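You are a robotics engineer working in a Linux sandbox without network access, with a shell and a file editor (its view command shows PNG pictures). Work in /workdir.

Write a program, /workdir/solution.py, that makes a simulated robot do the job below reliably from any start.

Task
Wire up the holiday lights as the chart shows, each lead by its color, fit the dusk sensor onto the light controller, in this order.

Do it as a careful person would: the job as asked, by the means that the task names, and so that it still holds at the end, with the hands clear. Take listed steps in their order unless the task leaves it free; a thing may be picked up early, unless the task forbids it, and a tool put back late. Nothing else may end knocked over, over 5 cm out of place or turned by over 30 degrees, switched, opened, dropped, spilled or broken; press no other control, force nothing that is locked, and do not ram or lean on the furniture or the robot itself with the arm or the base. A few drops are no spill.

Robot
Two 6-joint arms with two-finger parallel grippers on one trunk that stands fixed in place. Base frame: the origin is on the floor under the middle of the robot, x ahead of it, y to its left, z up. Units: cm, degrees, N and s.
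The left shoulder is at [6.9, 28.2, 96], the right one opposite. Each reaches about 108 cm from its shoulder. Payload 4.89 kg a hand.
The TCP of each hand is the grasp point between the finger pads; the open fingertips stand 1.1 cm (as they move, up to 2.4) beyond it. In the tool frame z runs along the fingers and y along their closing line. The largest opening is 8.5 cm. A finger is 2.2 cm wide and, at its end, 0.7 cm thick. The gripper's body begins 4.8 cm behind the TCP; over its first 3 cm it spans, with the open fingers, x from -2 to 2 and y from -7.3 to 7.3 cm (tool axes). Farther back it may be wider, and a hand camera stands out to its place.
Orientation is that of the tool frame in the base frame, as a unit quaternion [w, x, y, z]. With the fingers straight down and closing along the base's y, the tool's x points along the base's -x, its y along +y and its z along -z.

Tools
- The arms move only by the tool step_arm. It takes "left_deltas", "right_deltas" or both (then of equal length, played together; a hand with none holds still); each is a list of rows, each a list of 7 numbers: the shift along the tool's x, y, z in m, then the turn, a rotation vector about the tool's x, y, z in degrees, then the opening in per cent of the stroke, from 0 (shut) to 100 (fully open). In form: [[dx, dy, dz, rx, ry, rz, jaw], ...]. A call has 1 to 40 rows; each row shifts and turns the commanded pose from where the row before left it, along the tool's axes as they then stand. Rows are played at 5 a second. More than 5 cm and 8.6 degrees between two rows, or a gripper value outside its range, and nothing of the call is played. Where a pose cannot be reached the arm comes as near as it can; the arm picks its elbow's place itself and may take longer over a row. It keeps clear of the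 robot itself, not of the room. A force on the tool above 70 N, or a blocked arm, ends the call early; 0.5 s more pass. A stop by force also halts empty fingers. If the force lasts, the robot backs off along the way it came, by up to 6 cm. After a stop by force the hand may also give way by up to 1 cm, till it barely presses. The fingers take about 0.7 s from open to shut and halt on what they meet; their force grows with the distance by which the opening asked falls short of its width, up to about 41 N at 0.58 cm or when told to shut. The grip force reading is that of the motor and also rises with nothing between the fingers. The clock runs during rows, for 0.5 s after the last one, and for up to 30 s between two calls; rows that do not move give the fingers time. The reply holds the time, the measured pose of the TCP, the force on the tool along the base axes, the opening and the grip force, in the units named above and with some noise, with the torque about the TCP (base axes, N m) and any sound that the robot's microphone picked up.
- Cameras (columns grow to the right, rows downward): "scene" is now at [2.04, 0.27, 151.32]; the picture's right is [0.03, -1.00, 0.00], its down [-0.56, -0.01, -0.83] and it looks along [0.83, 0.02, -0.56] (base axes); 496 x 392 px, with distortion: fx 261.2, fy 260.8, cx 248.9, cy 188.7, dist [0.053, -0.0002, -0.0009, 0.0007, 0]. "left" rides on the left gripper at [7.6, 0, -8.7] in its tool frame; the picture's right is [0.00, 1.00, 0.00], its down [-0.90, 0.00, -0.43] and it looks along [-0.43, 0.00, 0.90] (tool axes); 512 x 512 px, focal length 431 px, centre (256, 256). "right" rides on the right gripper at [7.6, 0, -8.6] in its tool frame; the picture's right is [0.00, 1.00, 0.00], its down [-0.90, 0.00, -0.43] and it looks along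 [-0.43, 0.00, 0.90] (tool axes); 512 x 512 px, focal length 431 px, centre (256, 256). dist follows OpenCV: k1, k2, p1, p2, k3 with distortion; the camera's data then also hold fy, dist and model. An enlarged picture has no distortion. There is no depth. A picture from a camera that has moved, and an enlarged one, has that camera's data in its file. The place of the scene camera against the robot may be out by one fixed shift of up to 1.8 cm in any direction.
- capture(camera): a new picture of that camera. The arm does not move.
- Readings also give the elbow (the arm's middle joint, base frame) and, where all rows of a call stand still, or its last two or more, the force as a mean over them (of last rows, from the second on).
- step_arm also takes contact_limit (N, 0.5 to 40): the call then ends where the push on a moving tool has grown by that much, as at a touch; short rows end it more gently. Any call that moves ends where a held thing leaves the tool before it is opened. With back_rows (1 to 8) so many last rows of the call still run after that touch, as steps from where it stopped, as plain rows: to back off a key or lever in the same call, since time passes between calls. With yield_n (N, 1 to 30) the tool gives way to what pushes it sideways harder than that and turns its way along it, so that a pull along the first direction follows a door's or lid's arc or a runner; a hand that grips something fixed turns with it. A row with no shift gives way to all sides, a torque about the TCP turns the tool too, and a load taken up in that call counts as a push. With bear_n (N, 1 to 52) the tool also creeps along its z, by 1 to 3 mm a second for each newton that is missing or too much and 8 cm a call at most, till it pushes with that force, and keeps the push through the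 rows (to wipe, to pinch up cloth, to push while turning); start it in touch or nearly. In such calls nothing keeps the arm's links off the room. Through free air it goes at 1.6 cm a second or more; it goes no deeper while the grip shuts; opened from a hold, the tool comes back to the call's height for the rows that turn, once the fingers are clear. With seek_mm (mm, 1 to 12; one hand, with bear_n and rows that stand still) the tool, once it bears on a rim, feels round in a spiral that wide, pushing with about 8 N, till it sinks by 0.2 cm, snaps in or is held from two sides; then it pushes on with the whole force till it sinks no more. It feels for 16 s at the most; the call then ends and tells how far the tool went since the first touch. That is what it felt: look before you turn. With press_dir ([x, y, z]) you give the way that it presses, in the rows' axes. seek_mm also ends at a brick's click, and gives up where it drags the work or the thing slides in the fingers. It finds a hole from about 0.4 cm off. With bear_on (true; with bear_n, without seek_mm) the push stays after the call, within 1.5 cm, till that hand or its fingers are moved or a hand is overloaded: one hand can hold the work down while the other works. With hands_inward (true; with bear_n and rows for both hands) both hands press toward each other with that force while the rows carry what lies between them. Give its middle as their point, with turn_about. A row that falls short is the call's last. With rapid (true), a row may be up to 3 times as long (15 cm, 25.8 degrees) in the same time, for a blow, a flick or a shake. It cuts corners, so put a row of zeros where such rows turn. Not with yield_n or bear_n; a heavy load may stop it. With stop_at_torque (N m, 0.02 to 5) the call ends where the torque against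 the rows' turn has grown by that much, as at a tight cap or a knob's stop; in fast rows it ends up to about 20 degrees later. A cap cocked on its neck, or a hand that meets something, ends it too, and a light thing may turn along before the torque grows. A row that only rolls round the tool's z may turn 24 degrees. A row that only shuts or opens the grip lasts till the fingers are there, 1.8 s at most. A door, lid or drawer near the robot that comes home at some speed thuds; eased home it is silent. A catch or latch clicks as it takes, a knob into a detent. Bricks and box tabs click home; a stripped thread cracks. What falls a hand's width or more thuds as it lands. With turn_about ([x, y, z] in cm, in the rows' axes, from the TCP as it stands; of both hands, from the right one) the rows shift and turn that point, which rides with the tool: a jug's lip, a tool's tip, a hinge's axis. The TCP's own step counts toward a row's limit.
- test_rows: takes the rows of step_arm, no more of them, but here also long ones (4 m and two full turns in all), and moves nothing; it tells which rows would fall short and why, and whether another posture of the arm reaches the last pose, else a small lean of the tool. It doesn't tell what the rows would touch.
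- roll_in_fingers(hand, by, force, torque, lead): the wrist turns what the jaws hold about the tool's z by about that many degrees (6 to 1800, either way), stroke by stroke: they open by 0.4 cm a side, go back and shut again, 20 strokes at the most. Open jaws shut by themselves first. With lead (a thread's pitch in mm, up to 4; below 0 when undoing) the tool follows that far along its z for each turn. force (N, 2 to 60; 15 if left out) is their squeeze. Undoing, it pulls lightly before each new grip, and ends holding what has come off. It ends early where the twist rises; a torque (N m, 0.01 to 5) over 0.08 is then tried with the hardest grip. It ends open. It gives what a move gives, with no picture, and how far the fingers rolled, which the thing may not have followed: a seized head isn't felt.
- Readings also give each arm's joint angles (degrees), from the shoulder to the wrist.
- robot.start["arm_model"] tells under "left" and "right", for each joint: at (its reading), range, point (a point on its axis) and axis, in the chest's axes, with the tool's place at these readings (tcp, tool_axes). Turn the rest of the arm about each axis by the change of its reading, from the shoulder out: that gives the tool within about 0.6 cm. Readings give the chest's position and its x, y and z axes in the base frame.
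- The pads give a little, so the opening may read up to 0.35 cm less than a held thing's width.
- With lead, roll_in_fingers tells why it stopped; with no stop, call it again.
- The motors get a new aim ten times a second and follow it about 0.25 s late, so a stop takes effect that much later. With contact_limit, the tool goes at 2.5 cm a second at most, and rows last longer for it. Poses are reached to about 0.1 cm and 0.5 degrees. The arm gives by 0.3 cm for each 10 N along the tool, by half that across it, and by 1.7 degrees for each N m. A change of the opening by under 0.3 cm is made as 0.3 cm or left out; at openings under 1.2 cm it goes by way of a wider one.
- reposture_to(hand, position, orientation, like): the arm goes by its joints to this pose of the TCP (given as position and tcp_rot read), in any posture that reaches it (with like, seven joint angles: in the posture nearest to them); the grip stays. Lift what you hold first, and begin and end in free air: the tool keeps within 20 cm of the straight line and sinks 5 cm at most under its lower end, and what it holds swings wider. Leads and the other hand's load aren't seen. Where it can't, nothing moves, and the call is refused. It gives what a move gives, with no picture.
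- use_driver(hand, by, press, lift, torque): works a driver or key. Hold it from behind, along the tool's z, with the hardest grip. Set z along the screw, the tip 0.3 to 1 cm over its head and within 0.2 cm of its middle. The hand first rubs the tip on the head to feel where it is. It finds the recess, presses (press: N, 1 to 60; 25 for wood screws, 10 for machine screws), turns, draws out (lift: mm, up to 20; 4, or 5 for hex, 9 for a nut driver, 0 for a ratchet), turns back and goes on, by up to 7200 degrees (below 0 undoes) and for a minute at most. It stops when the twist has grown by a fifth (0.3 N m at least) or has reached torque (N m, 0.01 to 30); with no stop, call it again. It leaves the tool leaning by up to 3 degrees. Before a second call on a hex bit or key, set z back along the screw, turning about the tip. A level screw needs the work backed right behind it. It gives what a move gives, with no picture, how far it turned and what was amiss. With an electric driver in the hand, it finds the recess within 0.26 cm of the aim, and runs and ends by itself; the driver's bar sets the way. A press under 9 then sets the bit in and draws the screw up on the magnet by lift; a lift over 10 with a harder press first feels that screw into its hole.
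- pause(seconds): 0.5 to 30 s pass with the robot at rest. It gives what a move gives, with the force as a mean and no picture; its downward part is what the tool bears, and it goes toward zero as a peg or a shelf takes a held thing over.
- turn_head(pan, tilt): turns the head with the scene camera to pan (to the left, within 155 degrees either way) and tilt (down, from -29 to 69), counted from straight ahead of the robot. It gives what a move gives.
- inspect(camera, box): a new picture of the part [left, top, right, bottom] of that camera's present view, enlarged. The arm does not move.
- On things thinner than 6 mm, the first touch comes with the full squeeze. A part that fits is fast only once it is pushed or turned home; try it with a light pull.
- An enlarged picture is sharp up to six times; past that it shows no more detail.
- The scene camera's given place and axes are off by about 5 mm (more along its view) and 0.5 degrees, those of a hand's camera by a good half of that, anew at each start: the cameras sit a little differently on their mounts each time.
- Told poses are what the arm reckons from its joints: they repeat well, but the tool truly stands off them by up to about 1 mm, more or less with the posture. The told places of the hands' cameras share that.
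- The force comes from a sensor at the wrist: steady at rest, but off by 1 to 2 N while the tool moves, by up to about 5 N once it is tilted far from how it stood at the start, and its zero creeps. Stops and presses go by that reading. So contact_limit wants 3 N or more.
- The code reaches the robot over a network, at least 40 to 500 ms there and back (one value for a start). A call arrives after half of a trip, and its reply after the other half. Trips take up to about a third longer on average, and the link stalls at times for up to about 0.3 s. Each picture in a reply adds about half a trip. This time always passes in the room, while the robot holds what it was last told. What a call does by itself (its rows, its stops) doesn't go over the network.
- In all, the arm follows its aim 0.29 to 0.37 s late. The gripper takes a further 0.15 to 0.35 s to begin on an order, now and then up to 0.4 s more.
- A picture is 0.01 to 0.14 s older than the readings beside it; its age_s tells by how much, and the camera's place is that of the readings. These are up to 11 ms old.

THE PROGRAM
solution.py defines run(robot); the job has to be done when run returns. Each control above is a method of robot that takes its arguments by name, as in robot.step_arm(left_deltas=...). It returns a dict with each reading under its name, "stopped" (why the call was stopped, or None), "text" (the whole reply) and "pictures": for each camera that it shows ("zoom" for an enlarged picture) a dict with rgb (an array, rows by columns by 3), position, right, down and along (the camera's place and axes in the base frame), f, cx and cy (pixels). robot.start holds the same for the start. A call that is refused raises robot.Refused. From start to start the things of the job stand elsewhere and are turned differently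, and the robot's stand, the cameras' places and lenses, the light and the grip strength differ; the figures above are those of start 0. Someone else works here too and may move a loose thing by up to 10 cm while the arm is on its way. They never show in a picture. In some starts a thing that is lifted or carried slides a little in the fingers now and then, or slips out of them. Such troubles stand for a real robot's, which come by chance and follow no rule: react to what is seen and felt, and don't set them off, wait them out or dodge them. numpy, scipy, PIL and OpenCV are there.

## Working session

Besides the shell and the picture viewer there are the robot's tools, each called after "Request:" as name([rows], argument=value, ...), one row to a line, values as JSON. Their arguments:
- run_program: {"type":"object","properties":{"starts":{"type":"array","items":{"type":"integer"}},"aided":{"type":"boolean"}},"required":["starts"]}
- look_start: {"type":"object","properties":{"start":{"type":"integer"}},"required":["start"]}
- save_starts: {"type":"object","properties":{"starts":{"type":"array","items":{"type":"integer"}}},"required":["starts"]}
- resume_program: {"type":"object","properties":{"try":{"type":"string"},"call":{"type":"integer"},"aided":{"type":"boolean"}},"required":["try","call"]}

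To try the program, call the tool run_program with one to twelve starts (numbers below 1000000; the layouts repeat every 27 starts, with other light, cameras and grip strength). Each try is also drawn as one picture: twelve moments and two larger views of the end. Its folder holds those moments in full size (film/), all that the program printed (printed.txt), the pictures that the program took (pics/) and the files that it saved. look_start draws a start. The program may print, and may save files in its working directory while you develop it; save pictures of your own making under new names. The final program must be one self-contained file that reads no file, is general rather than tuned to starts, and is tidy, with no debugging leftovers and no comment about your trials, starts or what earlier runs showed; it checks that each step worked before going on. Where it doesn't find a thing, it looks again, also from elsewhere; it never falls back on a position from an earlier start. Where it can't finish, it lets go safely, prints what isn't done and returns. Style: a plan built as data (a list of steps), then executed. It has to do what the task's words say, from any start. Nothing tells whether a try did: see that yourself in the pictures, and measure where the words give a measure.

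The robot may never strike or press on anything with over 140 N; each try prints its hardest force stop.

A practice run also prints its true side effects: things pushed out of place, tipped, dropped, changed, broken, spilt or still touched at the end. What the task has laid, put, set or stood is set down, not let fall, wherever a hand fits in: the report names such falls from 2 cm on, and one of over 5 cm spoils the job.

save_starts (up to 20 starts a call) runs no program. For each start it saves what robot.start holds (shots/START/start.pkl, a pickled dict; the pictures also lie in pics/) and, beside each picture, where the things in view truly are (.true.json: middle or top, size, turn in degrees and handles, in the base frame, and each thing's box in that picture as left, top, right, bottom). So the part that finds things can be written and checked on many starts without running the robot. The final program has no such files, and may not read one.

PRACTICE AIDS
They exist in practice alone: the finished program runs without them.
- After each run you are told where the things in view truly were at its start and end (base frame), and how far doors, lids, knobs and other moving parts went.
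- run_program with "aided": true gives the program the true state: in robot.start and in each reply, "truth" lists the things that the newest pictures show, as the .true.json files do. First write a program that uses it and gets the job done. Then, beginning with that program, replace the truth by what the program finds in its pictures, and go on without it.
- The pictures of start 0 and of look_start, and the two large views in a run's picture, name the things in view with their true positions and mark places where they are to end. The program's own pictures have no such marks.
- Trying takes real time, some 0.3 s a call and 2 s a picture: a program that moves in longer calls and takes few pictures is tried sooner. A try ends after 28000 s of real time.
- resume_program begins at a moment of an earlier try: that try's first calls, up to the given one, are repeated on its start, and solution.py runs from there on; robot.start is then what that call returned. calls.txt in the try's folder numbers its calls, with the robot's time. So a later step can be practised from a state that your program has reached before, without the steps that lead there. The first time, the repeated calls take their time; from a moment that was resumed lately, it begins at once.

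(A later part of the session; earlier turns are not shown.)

View /workdir/pics/m0.png

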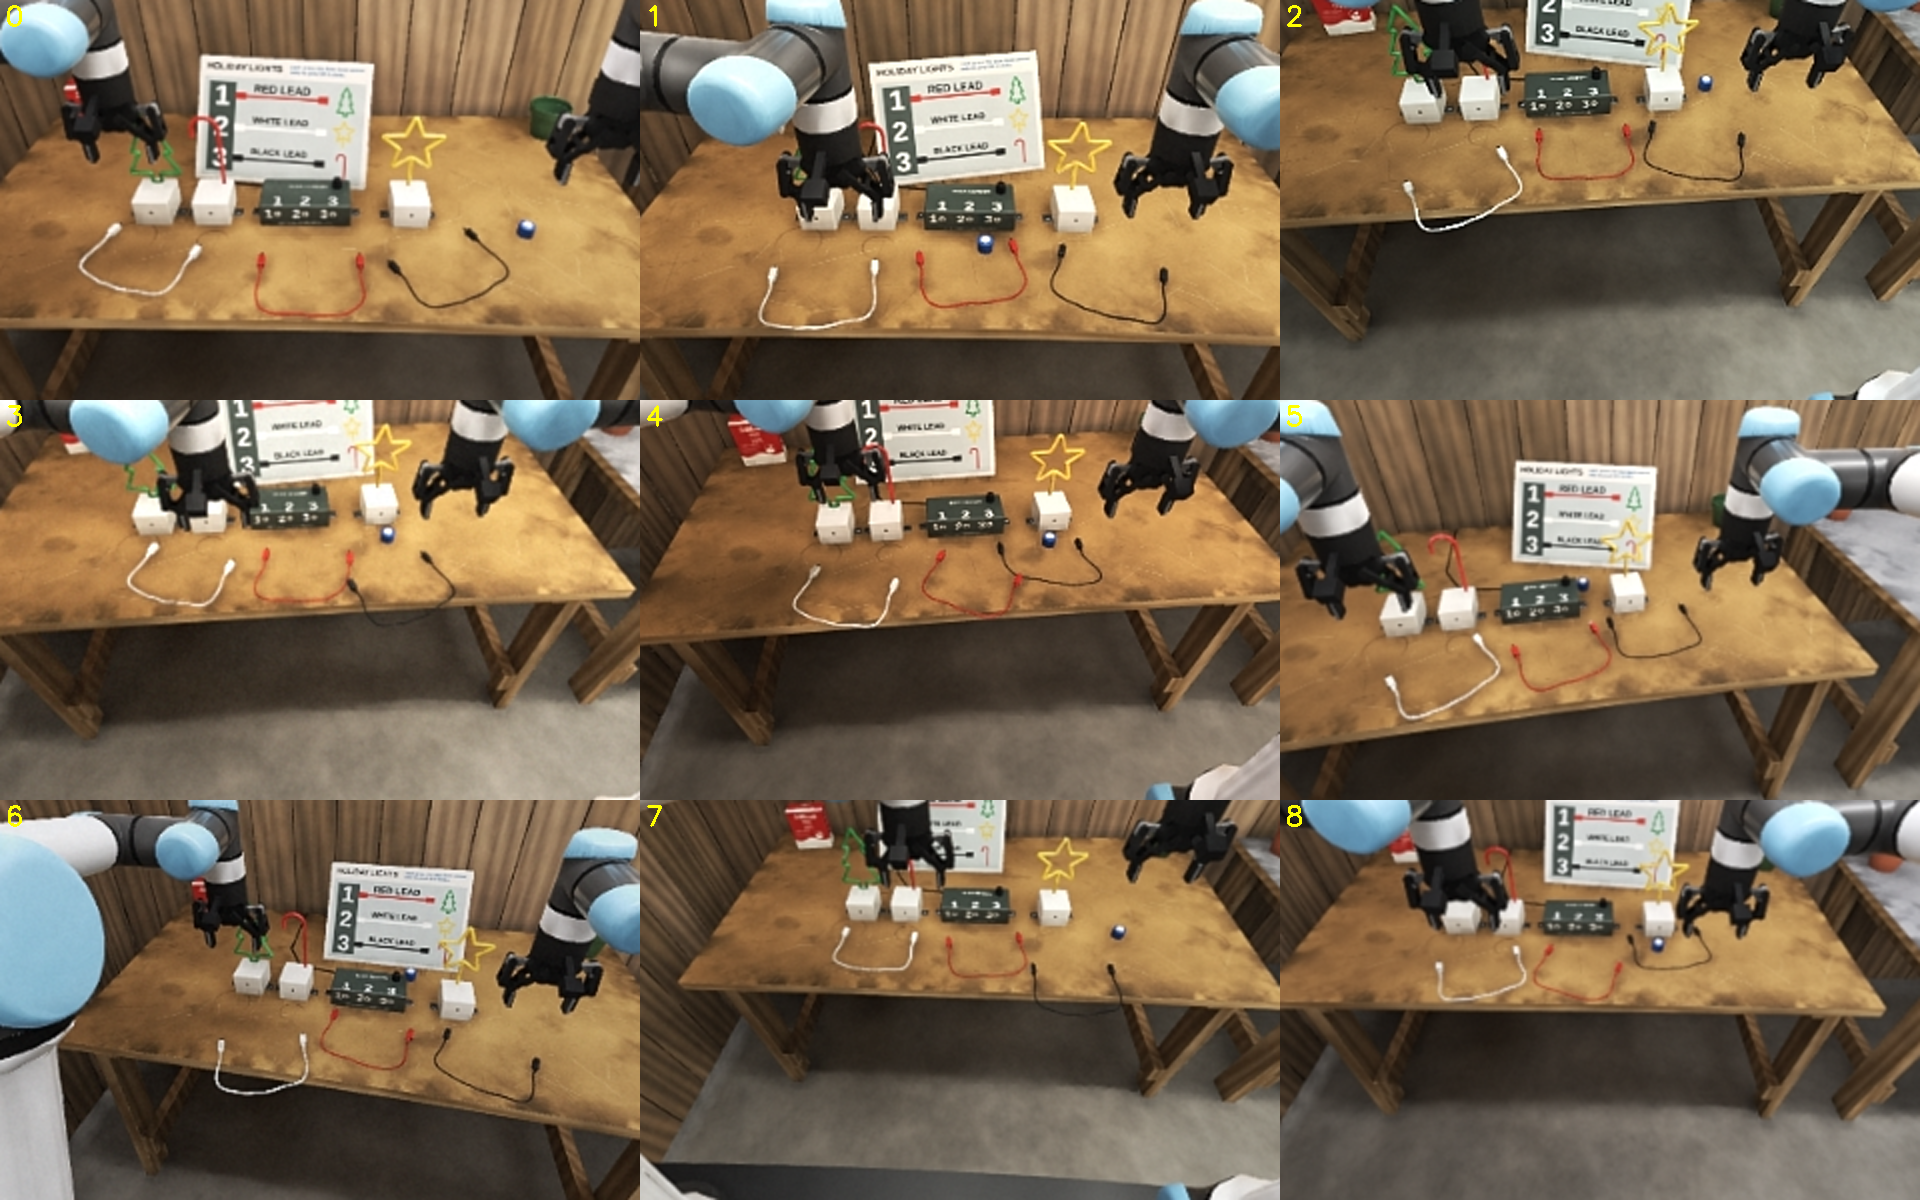

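View /workdir/pics/m1.png

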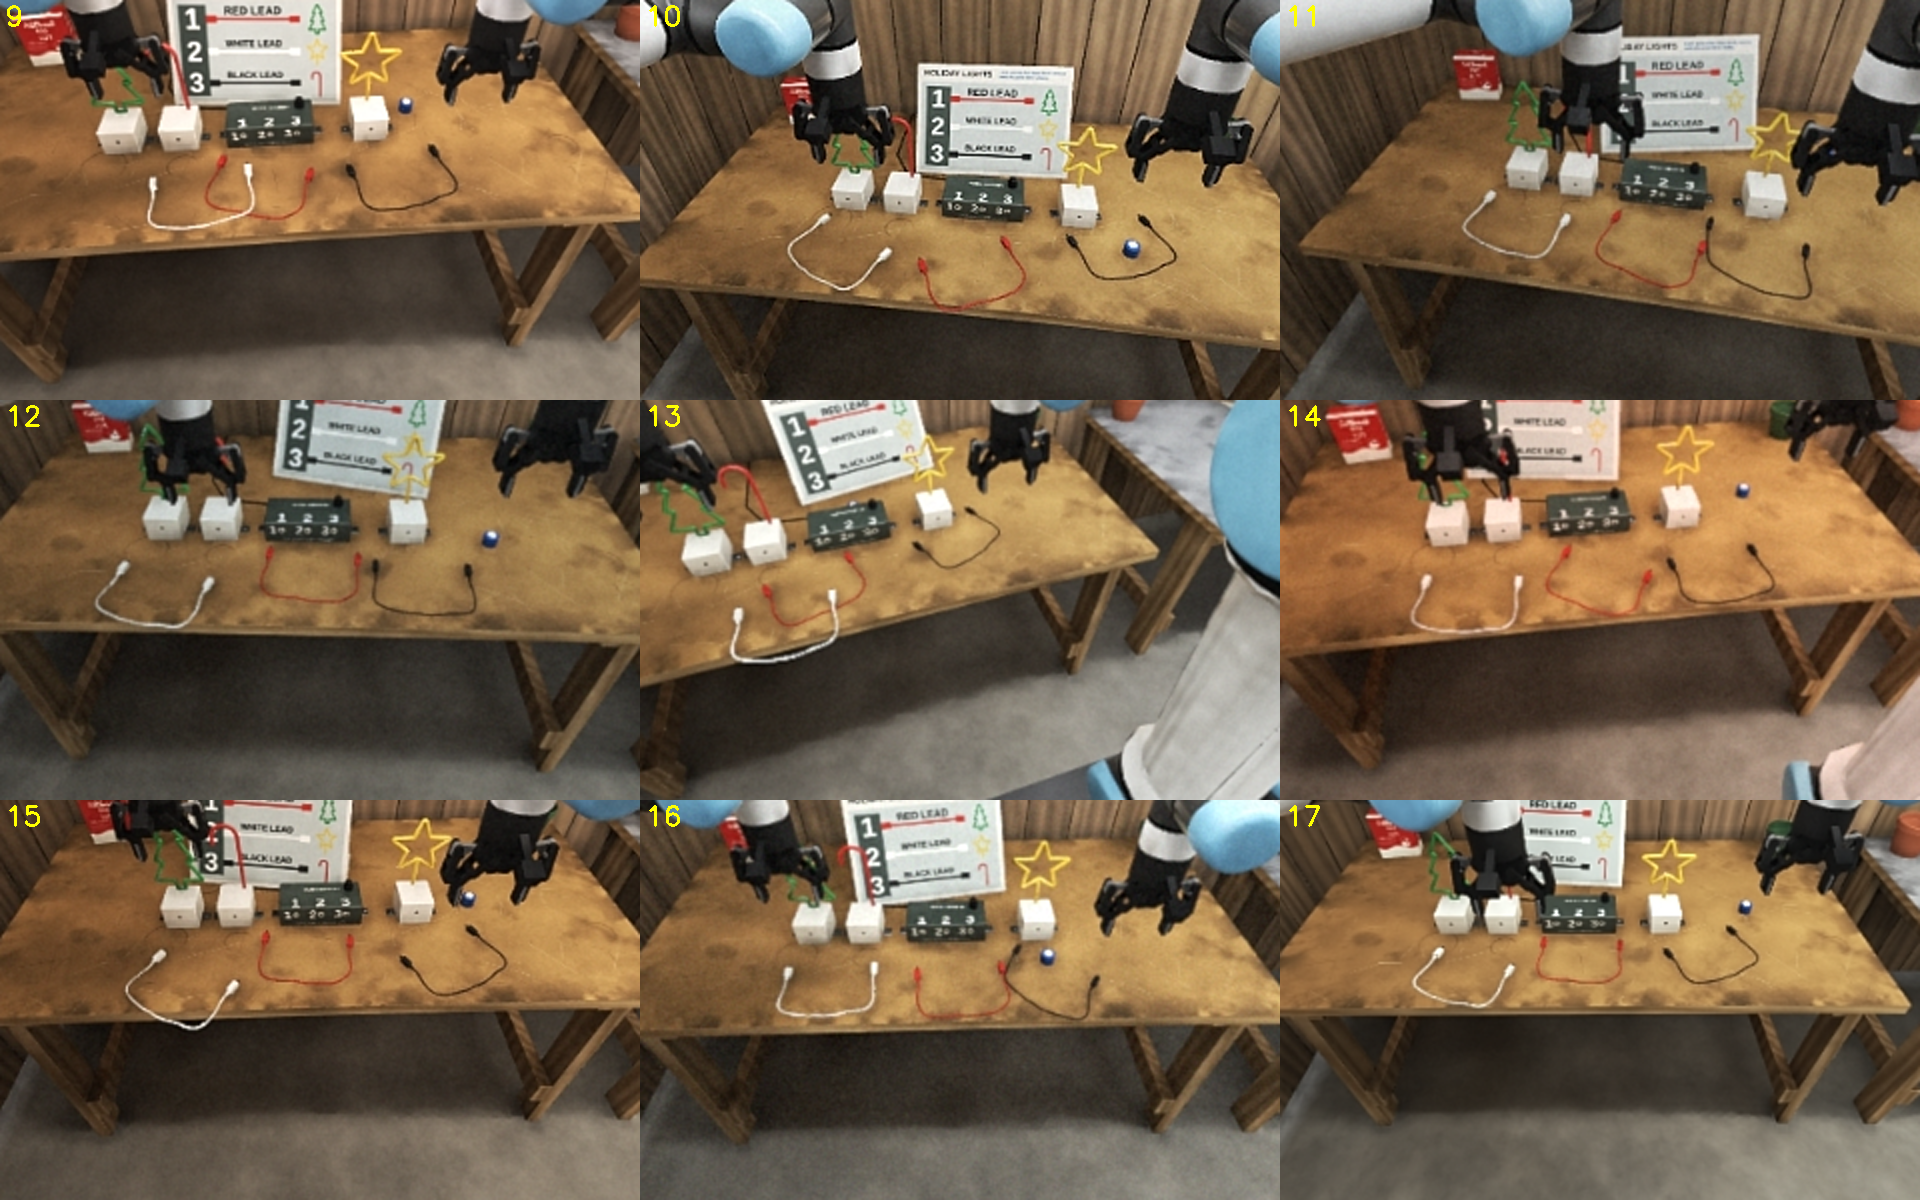

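View /workdir/pics/m2.png

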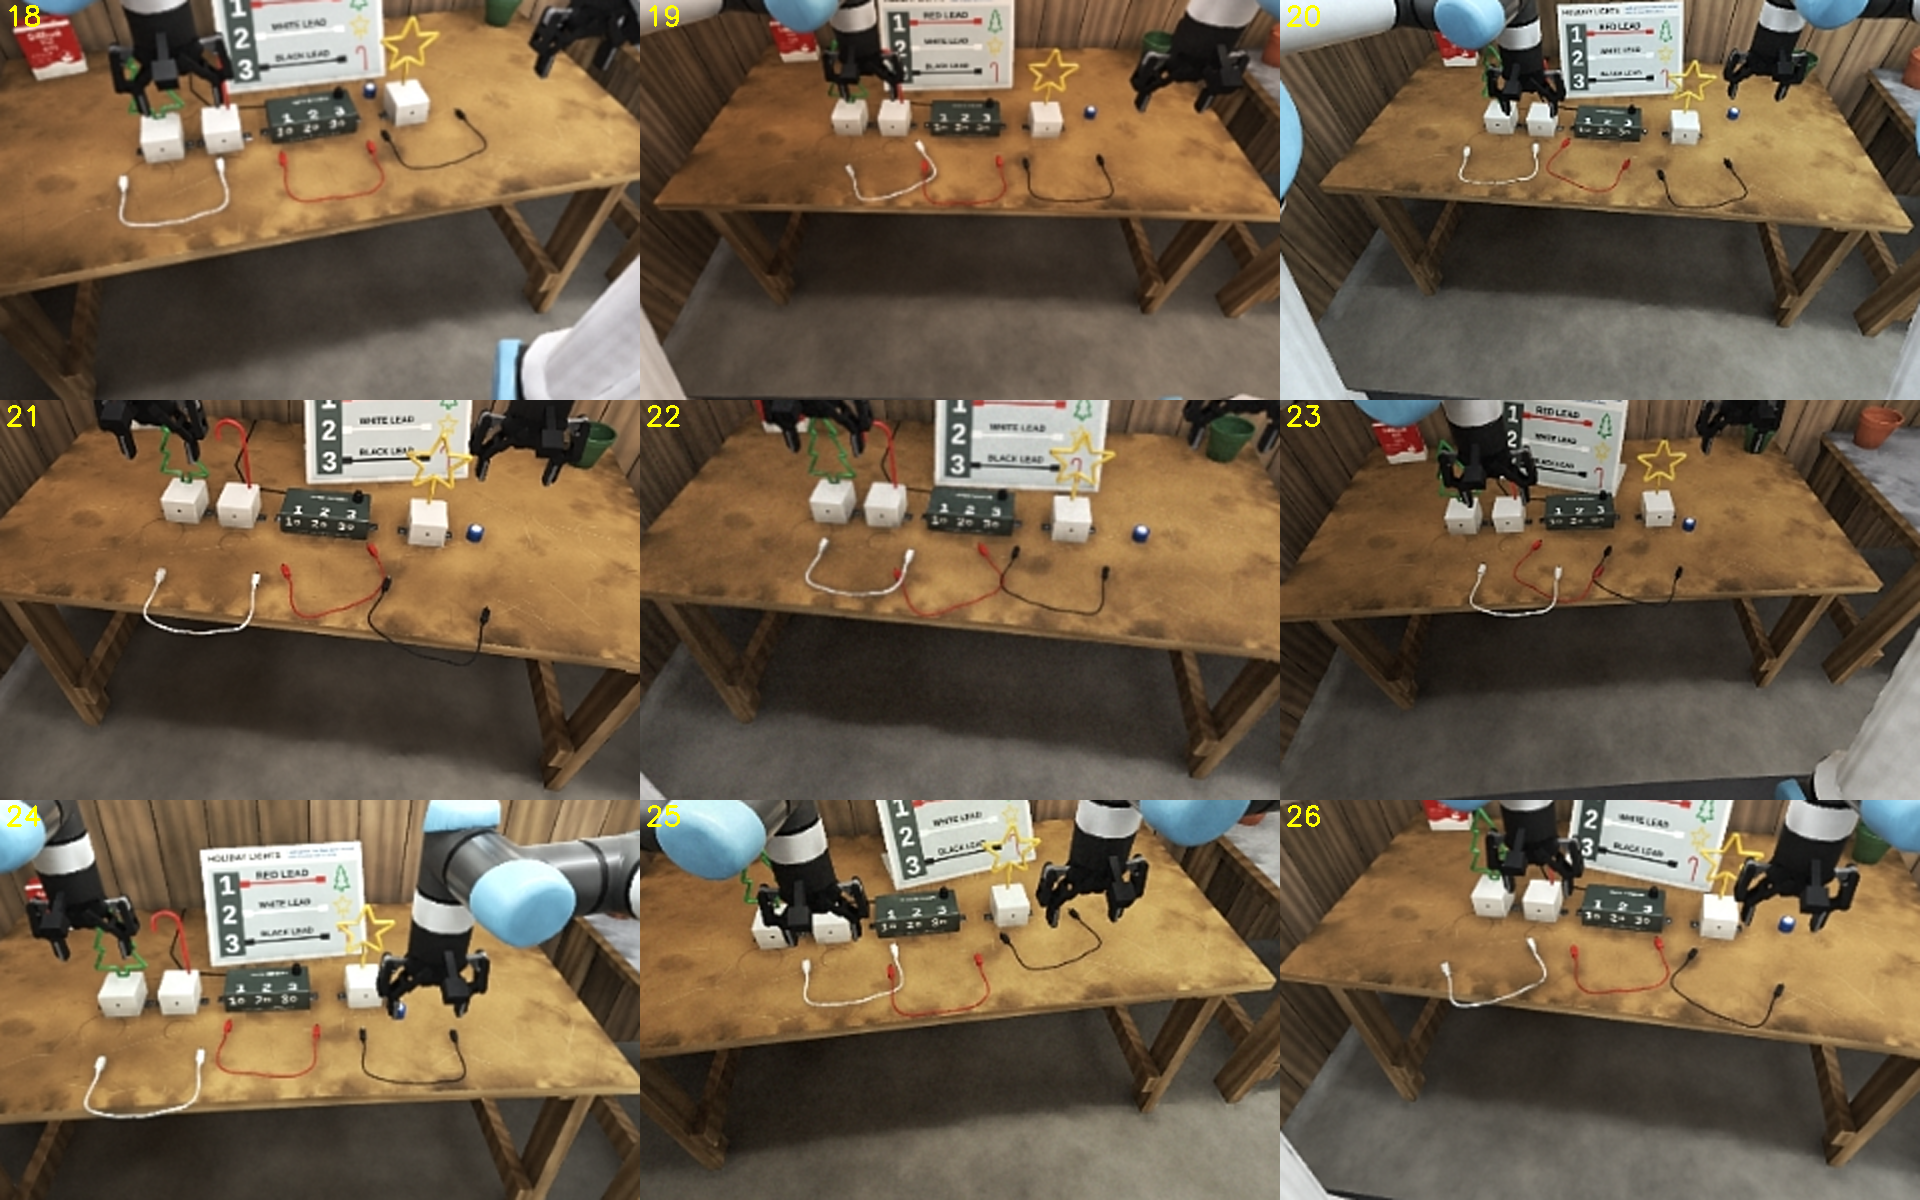

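```bash
cd /workdir; mkdir -p dev; cat > dev/lib0.py <<'E'
import numpy as np, cv2, pickle
from scipy.spatial.transform import Rotation as Rot
DOWN = np.diag([-1.,1.,-1.])
def q2R(q): return Rot.from_quat([q[1],q[2],q[3],q[0]]).as_matrix()
def tool(yaw=0,pitch=0):
    return Rot.from_euler('z',yaw,degrees=True).as_matrix()@Rot.from_euler('y',-pitch,degrees=True).as_matrix()@DOWN
class B:
    def __init__(s,robot):
        s.r=robot; s.last=robot.start; s.n=0
        s.cmd={h:s.pose(h) for h in('left','right')}
        s.jaw={h:min(100,robot.start[h+'_grip_width']/8.5*100) for h in('left','right')}
    def pose(s,h): return np.array(s.last[h+'_position']),q2R(s.last[h+'_tcp_rot'])
    def rows(s,h,p,R,jaw,step,n=None):
        p0,R0=s.cmd[h]; rv=Rot.from_matrix(R0.T@R).as_rotvec()
        n=n or int(max(1,np.ceil(np.linalg.norm(p-p0)/step),np.ceil(np.degrees(np.linalg.norm(rv))/7)))
        out=[];Rc=R0
        for i in range(n):
            out.append([*(Rc.T@(p-p0)/n/100),*np.degrees(rv/n),jaw]); Rc=Rc@Rot.from_rotvec(rv/n).as_matrix()
        return [[float(x) for x in r] for r in out]
    def move(s,h,p=None,R=None,jaw=None,step=3.5,still=0,**kw):
        p=s.cmd[h][0] if p is None else np.array(p,float); R=s.cmd[h][1] if R is None else R
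        if jaw is not None: s.jaw[h]=jaw
        rows=s.rows(h,p,R,s.jaw[h],step)+[[0,0,0,0,0,0,s.jaw[h]]]*still
        s.last=s.r.step_arm(**{h+'_deltas':rows},**kw); s.cmd[h]=(p,R)
        if s.last['stopped'] or kw: s.cmd[h]=s.pose(h)
        print(h,'to',p.round(2),'got',s.last[h+'_position'],s.last[h+'_tcp_rot'],'F',s.last[h+'_ft_force'],'w',s.last[h+'_grip_width'],s.last[h+'_grip_force'],'stop',s.last['stopped'],'t',s.last['time_s'],list(s.last['pictures']))
        return s.last
    def save(s,pic,name):
        pickle.dump((pic,{k:v for k,v in s.last.items() if k!='pictures'}),open(name+'.pkl','wb')); cv2.imwrite(name+'.png',pic['rgb'][...,::-1])
    def cap(s,c,name):
        s.last=s.r.capture(camera=c); s.save(s.last['pictures'][c],name); return s.last['pictures'][c]
    def zoom(s,c,box,name):
        s.last=s.r.inspect(camera=c,box=[int(round(b)) for b in box]); s.save(s.last['pictures']['zoom'],name); return s.last['pictures']['zoom']
def proj(pic,P):
    d=np.array(P,float)-pic['position']; z=d@pic['along']
    return np.array([pic['cx']+pic['f']*(d@pic['right'])/z,pic['cy']+pic['f']*(d@pic['down'])/z])
def boxat(uv,r): return [uv[0]-r,uv[1]-r,uv[0]+r,uv[1]+r]
E
cat > dev/e1.py <<'E'
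def run(robot):
    b=B(robot)
    z=b.zoom('scene',[185,130,280,205],'chart'); print({k:v for k,v in z.items() if k!='rgb'},z['rgb'].shape); print(b.last['text'])
    b.zoom('scene',[205,185,275,235],'ctrl')
    b.move('left',[76,27.4,84]); print(b.last['text'])
    p=b.cap('left','l1')
    z=b.zoom('left',boxat(proj(p,[79.2,27.4,73.7]),80),'l1z'); print({k:v for k,v in z.items() if k!='rgb'},z['rgb'].shape)
    b.move('left',[82,46.3,84])
    p=b.cap('left','l2')
    z=b.zoom('left',boxat(proj(p,[85.8,46.3,73.7]),80),'l2z')
    b.move('left',[76,13.4,84])
    p=b.cap('left','l3')
    z=b.zoom('left',boxat(proj(p,[76.8,13.4,73.7]),80),'l3z')
    b.move('left',[76,5,84],tool(0,25))
    p=b.cap('left','l4')
    z=b.zoom('left',boxat(proj(p,[88,5,76]),130),'l4z')
    b.move('left',[76,29,84],tool(0,25))
    p=b.cap('left','l5')
    b.move('right',[76,-10,84])
    p=b.cap('right','r1')
    z=b.zoom('right',boxat(proj(p,[77,-6.6,73.7]),80),'r1z')
    z=b.zoom('right',boxat(proj(p,[75.7,-13.3,73.7]),80),'r1y')
    b.move('right',[84,-42.5,84],tool(0,20))
    p=b.cap('right','r2')
    z=b.zoom('right',boxat(proj(p,[86.8,-42.5,74.4]),80),'r2z')
    b.move('right',[76,-42.5,90],tool(0,20))
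    b.move('right',[76,-3,90],tool(0,20))
    b.move('right',[88,-3,90],tool(0,20))
    p=b.cap('right','r3')
    b.move('right',[70,-3,95],tool(0,0))
E
cat dev/lib0.py dev/e1.py > solution.py
```

```text
(no output)
```

Request:
run_program(starts=[0], aided=true)

```text
start 0: the program ran to its end; ended at 34 s after 28 calls; force stops 0; side effects: none; picture: runs/004_start0/film.png
truly, at the start (base frame, cm): red lead middle [67.4, 3.4, 73.3]; red plug middle [76.8, 13.4, 73.7], turned -89.0 degrees; red plug middle [77.0, -6.6, 73.7], turned -89.0 degrees; white lead middle [73.5, 40.0, 73.3]; white plug middle [85.8, 46.3, 73.7], turned -109.0 degrees; white plug middle [79.2, 27.4, 73.7], turned -109.0 degrees; black lead middle [72.3, -26.7, 73.3]; black plug middle [75.7, -13.3, 73.7], turned -61.0 degrees; black plug middle [85.5, -30.8, 73.7], turned -60.0 degrees; light controller middle [93.0, 5.0, 77.2], turned -90.0 degrees; dusk sensor middle [86.8, -42.5, 74.4], turned 66.0 degrees
truly, at the end (base frame, cm): red lead middle [67.4, 3.4, 73.3]; red plug middle [76.8, 13.4, 73.7], turned -89.0 degrees; red plug middle [77.0, -6.6, 73.7], turned -89.0 degrees; white lead middle [73.5, 40.0, 73.3]; white plug middle [79.2, 27.4, 73.7], turned -109.0 degrees; black lead middle [72.3, -26.7, 73.3]; black plug middle [75.7, -13.3, 73.7], turned -61.0 degrees; black plug middle [85.5, -30.8, 73.7], turned -60.0 degrees; light controller middle [93.0, 5.0, 77.2], turned -90.0 degrees; wiring chart middle [112.9, 11.0, 86.3], turned -96.0 degrees
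 (388, 496, 3)
5.18 times; it has an f, cx and cy of its own
left to [76.  27.4 84. ] got [75.94, 27.49, 84.03] [0.0, 0.002, 1.0, 0.001] F [-0.6, 0.0, 0.1] w 8.53 0.0 stop None t 3.2 []
time_s: 3.2
left_position: [75.94, 27.49, 84.03]
left_tcp_rot: [0.0, 0.002, 1.0, 0.001]
left_ft_force: [-0.6, 0.0, 0.1]
left_moment: [-0.01, -0.09, 0.02]
left_grip_width: 8.53
left_grip_force: 0.0
left_joint angles: [0.9, 39.2, 0.0, 82.7, 121.9, 90.1, 0.7]
left_elbow: [32.91, 40.9, 128.89]
right_position: [59.96, -36.35, 108.34]
right_tcp_rot: [0.001, 0.0, 1.0, -0.002]
right_ft_force: [-0.5, -0.3, -0.2]
right_moment: [0.03, -0.06, -0.01]
right_grip_width: 8.53
right_grip_force: 0.1
right_joint angles: [-8.2, 5.2, 0.0, 93.4, 98.6, 90.2, -8.2]
right_elbow: [9.9, -41.91, 138.29]
left joints allow a turn about the tool's z of: [170.0, -170.0]
chest position: [0.0, -0.03, 95.99]
chest axes: [[1.0, -0.0001, 0.0], [0.0001, 1.0, 0.0], [0.0, 0.0, 1.0]]
head pan, tilt: [1.5, 34.1]
{'position': array([68.24, 27.56, 92.72]), 'right': array([4.7e-03, 1.0e+00, 6.0e-04]), 'down': array([ 0.9024, -0.0046,  0.4309]), 'along': array([ 0.4309, -0.0015, -0.9024]), 'f': 1379.3, 'cx': 262.4, 'cy': 150.4, 'age_s': 0.042} (512, 512, 3)
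left to [82.  46.3 84. ] got [82.0, 46.38, 84.05] [0.0, 0.003, 1.0, -0.001] F [0.4, -0.3, -0.8] w 8.53 0.1 stop None t 6.2 []
left to [76.  13.4 84. ] got [75.92, 13.45, 84.03] [0.001, 0.002, 1.0, 0.001] F [0.1, 1.2, -0.9] w 8.53 0.0 stop None t 9.9 []
left to [76.  5. 84.] got [75.91, 5.03, 84.0] [0.216, 0.001, 0.976, 0.002] F [0.3, 0.8, -0.5] w 8.53 0.0 stop None t 12.7 []
left to [76. 29. 84.] got [75.94, 29.13, 84.05] [0.216, 0.002, 0.976, 0.001] F [0.4, 0.2, -0.2] w 8.53 0.1 stop None t 15.9 []
right to [ 76. -10.  84.] got [75.94, -9.94, 84.06] [0.0, 0.0, 1.0, -0.003] F [0.1, -0.2, 0.7] w 8.53 0.0 stop None t 19.7 []
right to [ 84.  -42.5  84. ] got [83.96, -42.51, 83.98] [0.171, -0.002, 0.985, 0.001] F [0.1, -1.2, -0.2] w 8.53 0.0 stop None t 24.1 []
right to [ 76.  -42.5  90. ] got [75.99, -42.52, 89.99] [0.173, -0.002, 0.985, 0.001] F [0.0, -1.2, 0.4] w 8.53 0.2 stop None t 26.5 []
right to [76. -3. 90.] got [75.97, -2.95, 90.02] [0.173, -0.002, 0.985, 0.0] F [-0.5, -1.0, 0.4] w 8.53 0.0 stop None t 29.9 []
right to [88. -3. 90.] got [87.95, -3.05, 89.96] [0.172, -0.002, 0.985, 0.0] F [-0.5, -0.6, 0.5] w 8.53 0.1 stop None t 31.6 []
right to [70. -3. 95.] got [69.98, -3.07, 95.04] [0.002, -0.002, 1.0, 0.0] F [0.1, -0.1, -0.1] w 8.53 0.0 stop None t 34.2 []
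```

```bash
cd /workdir; ls runs/004_start0 runs/004_start0/*/; cat > dev/mont.py <<'E'
import sys,cv2,numpy as np
out,cols=sys.argv[1],int(sys.argv[2]); S=int(sys.argv[3])
ims=[]
for f in sys.argv[4:]:
    im=cv2.imread(f); k=S/max(im.shape[:2]); im=cv2.resize(im,None,fx=k,fy=k,interpolation=cv2.INTER_AREA if k<1 else cv2.INTER_CUBIC)
    c=np.zeros((S,S,3),np.uint8); c[:im.shape[0],:im.shape[1]]=im[:S,:S]
    cv2.putText(c,f.split('/')[-1][:-4],(3,14),0,0.45,(0,255,255),1); ims.append(c)
while len(ims)%cols: ims.append(np.zeros((S,S,3),np.uint8))
cv2.imwrite(out,np.vstack([np.hstack(ims[i:i+cols]) for i in range(0,len(ims),cols)]))
E
cd runs/004_start0; python ../../dev/mont.py ../../pics/a.png 3 512 chart.png ctrl.png l1.png l1z.png l2z.png l3z.png; python ../../dev/mont.py ../../pics/b.png 3 512 l4.png l4z.png l5.png r1z.png r1y.png r2z.png r3.png r2.png r1.png
```

```text
runs/004_start0:
calls.txt
chart.pkl
chart.png
ctrl.pkl
ctrl.png
film
film.png
l1.pkl
l1.png
l1z.pkl
l1z.png
l2.pkl
l2.png
l2z.pkl
l2z.png
l3.pkl
l3.png
l3z.pkl
l3z.png
l4.pkl
l4.png
l4z.pkl
l4z.png
l5.pkl
l5.png
pics
printed.txt
r1.pkl
r1.png
r1y.pkl
r1y.png
r1z.pkl
r1z.png
r2.pkl
r2.png
r2z.pkl
r2z.png
r3.pkl
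r3.png
solution.py

runs/004_start0/film/:
00_0s.png
01_6s.png
02_6s.png
03_13s.png
04_13s.png
05_20s.png
06_20s.png
07_25s.png
08_25s.png
09_30s.png
10_30s.png
11_34s.png

runs/004_start0/pics/:
000_left.json
000_left.png
000_right.json
000_right.png
000_scene.json
000_scene.png
001_zoom.json
001_zoom.png
002_zoom.json
002_zoom.png
004_left.json
004_left.png
005_zoom.json
005_zoom.png
008_left.json
008_left.png
009_zoom.json
009_zoom.png
011_left.json
011_left.png
012_zoom.json
012_zoom.png
015_left.json
015_left.png
016_zoom.json
016_zoom.png
018_left.json
018_left.png
021_right.json
021_right.png
022_zoom.json
022_zoom.png
023_zoom.json
023_zoom.png
025_right.json
025_right.png
026_zoom.json
026_zoom.png
032_right.json
032_right.png
```

View /workdir/pics/a.png

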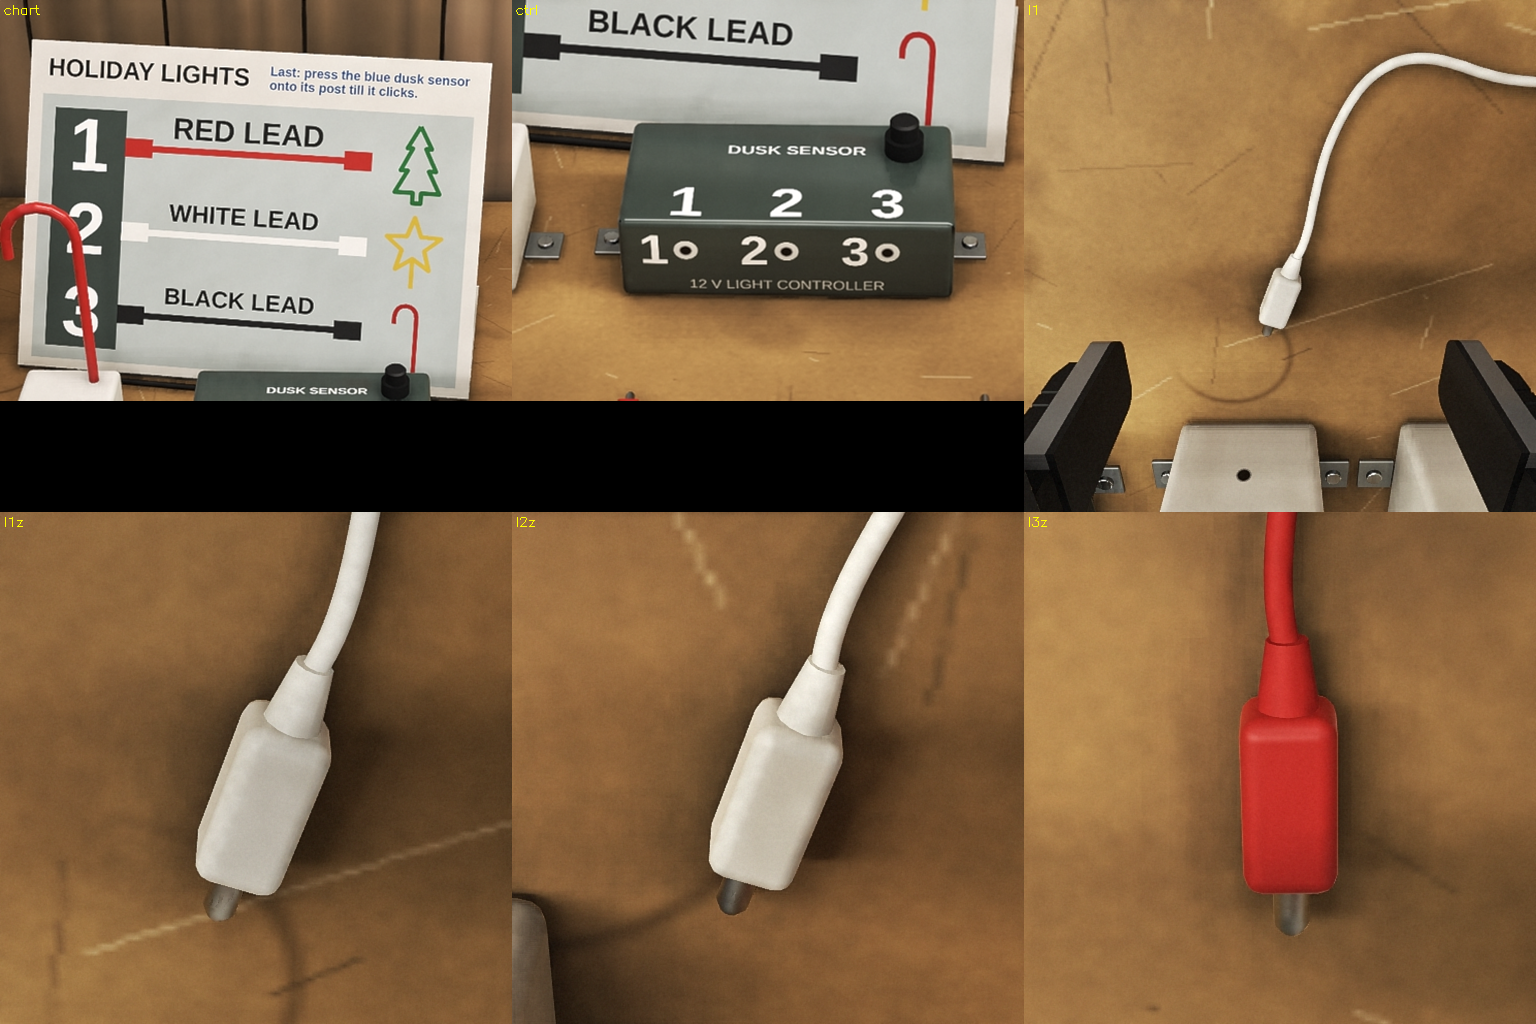

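View /workdir/pics/b.png

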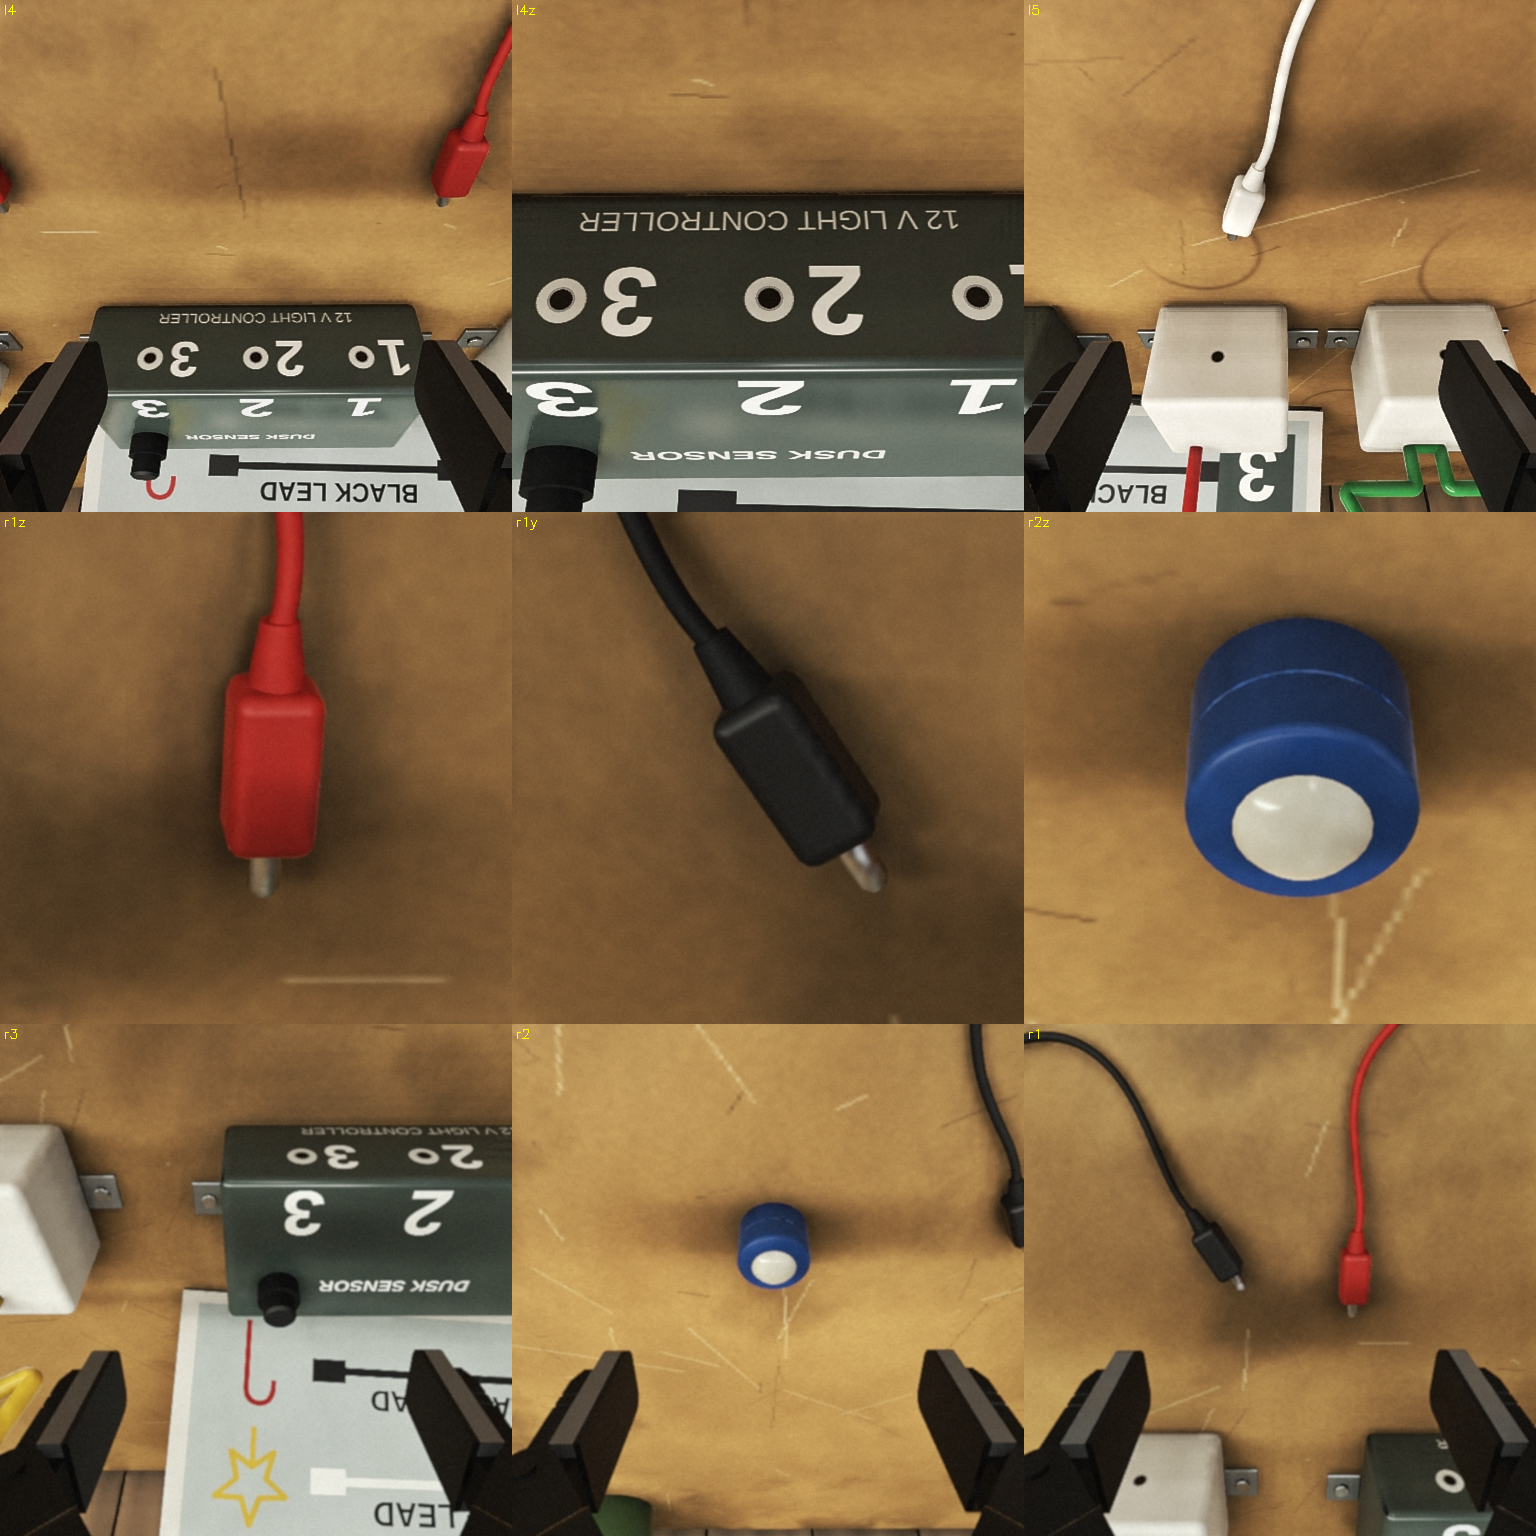

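View /workdir/runs/004_start0/film.png

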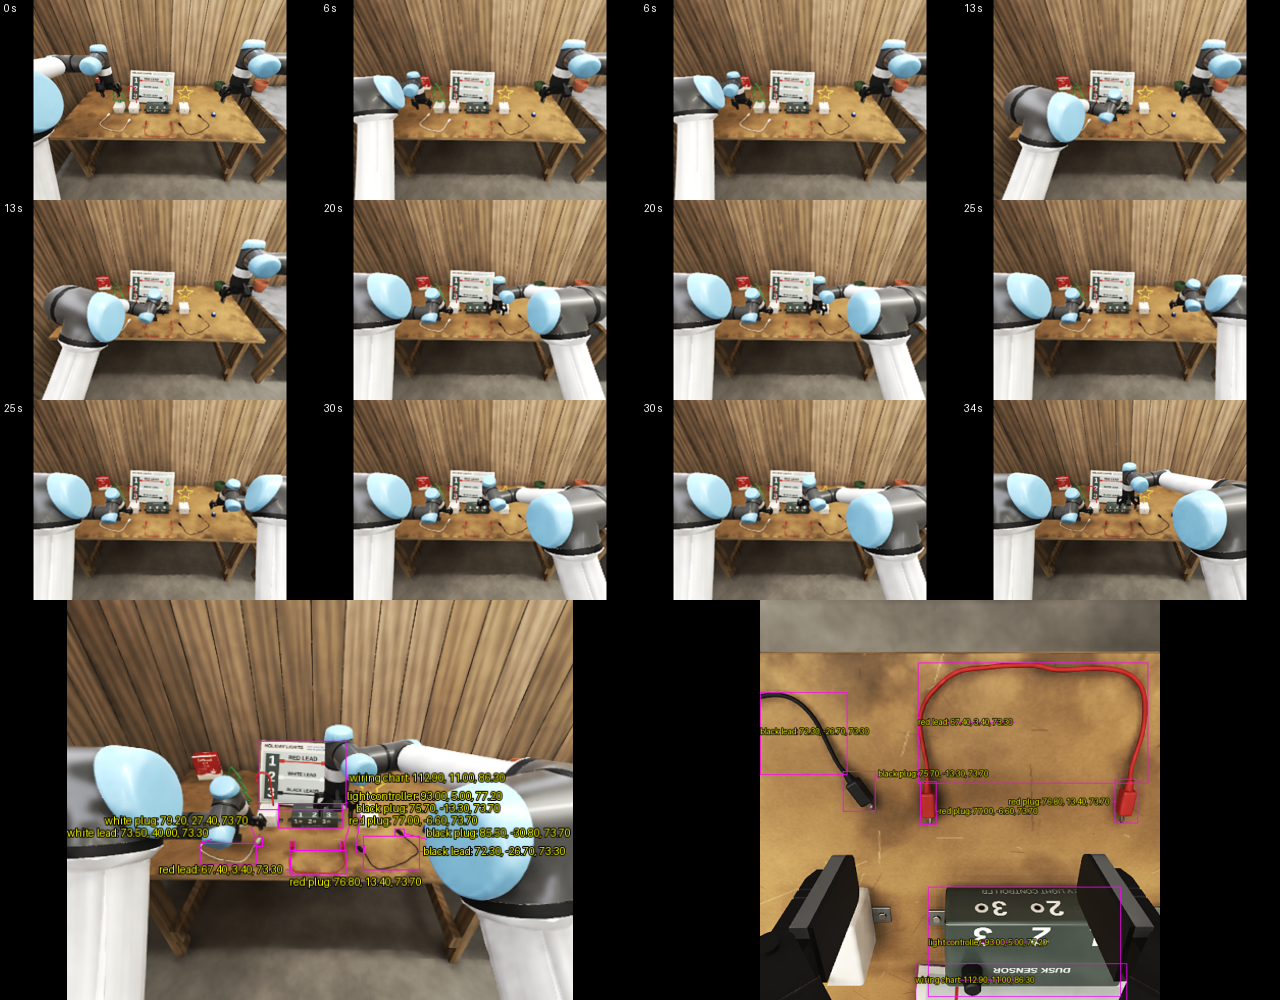

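```bash
cd /workdir; cat > dev/geo.py <<'E'
import pickle,numpy as np
np.set_printoptions(precision=3,suppress=True)
def L(f): return pickle.load(open(f,'rb'))[0]
def ray(p,u,v):
    d=p['along']+(u-p['cx'])/p['f']*p['right']+(v-p['cy'])/p['f']*p['down']; return d/np.linalg.norm(d)
def hit(p,u,v,ax,val):
    d=ray(p,u,v); return p['position']+d*(val-p['position'][ax])/d[ax]
def tri(obs):
    A=np.zeros((3,3));b=np.zeros(3)
    for p,u,v in obs:
        d=ray(p,u,v);M=np.eye(3)-np.outer(d,d);A+=M;b+=M@p['position']
    return np.linalg.solve(A,b)
def proj(pic,P):
    d=np.array(P,float)-pic['position']; z=d@pic['along']
    return np.stack([pic['cx']+pic['f']*(d@pic['right'])/z,pic['cy']+pic['f']*(d@pic['down'])/z],-1)
E
cat > /tmp/a.py <<'E'
import sys; sys.path.insert(0,'/workdir/dev')
from geo import *
D='/workdir/runs/004_start0/'
l4,l4z,l5,l1,r3,r1,l3z,r2z=[L(D+n+'.pkl') for n in 'l4 l4z l5 l1 r3 r1 l3z r2z'.split()]
for u,v in[(561-512,299),(769-512,298),(977-512,296)]: print('sock',hit(l4z,u,v,0,88))
print('top edge',hit(l4z,256,372,0,88),'bottom',hit(l4z,256,194,0,88))
print('cane',tri([(l5,1217-1024,356),(l1,1243-1024,475)]), hit(l5,200,305,2,73), hit(l5,1165-1024,305,2,73),hit(l5,1285-1024,305,2,73))
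print('tree',hit(l5,1445-1024,354,0,88))
print('star',hit(r1,1140-1024,1480-1024,0,88), hit(r1,1450-1024,1480-1024,0,88))
print('cane top',hit(l5,200,400,0,88), 'stem',hit(l5,1196-1024,448,2,79))
print('post',tri([(r3,279,1315-1024),(l4,145,474)]),hit(r3,279,1315-1024,2,81.4))
for n,u,v,z in [('tip',1291,932,73.7),('front top',1290,892,74.4),('back top',1289,735,74.4),('boot end',1286,640,73.9),('l',1241,760,74.3),('r',1337,760,74.3),('pl',1274,900,73.7),('pr',1309,900,73.7),('cl',1266,600,73.7),('cr',1293,600,73.7)]: print(n,hit(l3z,u-1024,v-512,2,z))
s=pickle.load(open('/workdir/shots/0/start.pkl','rb'))['pictures']['scene']
print('star top',hit(s,90+415/2,110+117/2,0,94),hit(s,90+383/2,110+136/2,0,94),hit(s,90+446/2,110+136/2,0,94))
E
python /tmp/a.py; cat runs/004_start0/calls.txt | cut -c1-150 | head -8; cat shots/*/pics/*.true.json | grep -o '"name": "[a-z ]*"' | sort | uniq -c
```

```text
sock [88.    -1.002 77.371]
sock [88.     5.048 77.373]
sock [88.    11.104 77.345]
top edge [88.     5.013 79.579] bottom [88.     5.029 73.782]
cane [88.651 25.459 77.019] [89.31  25.448 73.   ] [89.272 21.551 73.   ] [89.35  29.487 73.   ]
tree [88.    38.638 77.283]
star [ 88.    -17.572  76.155] [88.    -0.797 76.115]
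cane top [88.    26.123 79.905] stem [99.945 22.687 79.   ]
post [93.634 -1.78  82.125] [94.391 -1.835 81.4  ]
tip [79.701 13.541 73.7  ]
front top [78.573 13.528 74.4  ]
back top [75.981 13.524 74.4  ]
boot end [74.713 13.487 73.9  ]
l [76.415 12.82  74.3  ]
r [76.423 14.224 74.3  ]
pl [79.11  13.274 73.7  ]
pr [79.113 13.829 73.7  ]
cl [74.179 13.204 73.7  ]
cr [74.181 13.59  73.7  ]
star top [ 94.    -16.936  99.227] [ 94.    -10.84   94.647] [ 94.    -23.735  94.848]
1 0.2 s inspect
2 0.7 s inspect
3 3.2 s step_arm
4 3.5 s capture
5 4.0 s inspect
6 6.2 s step_arm
7 6.5 s capture
8 6.9 s inspect
     81 "name": "black lead"
    156 "name": "black plug"
     45 "name": "dusk sensor"
     81 "name": "light controller"
     81 "name": "red lead"
    162 "name": "red plug"
     81 "name": "white lead"
    162 "name": "white plug"
```

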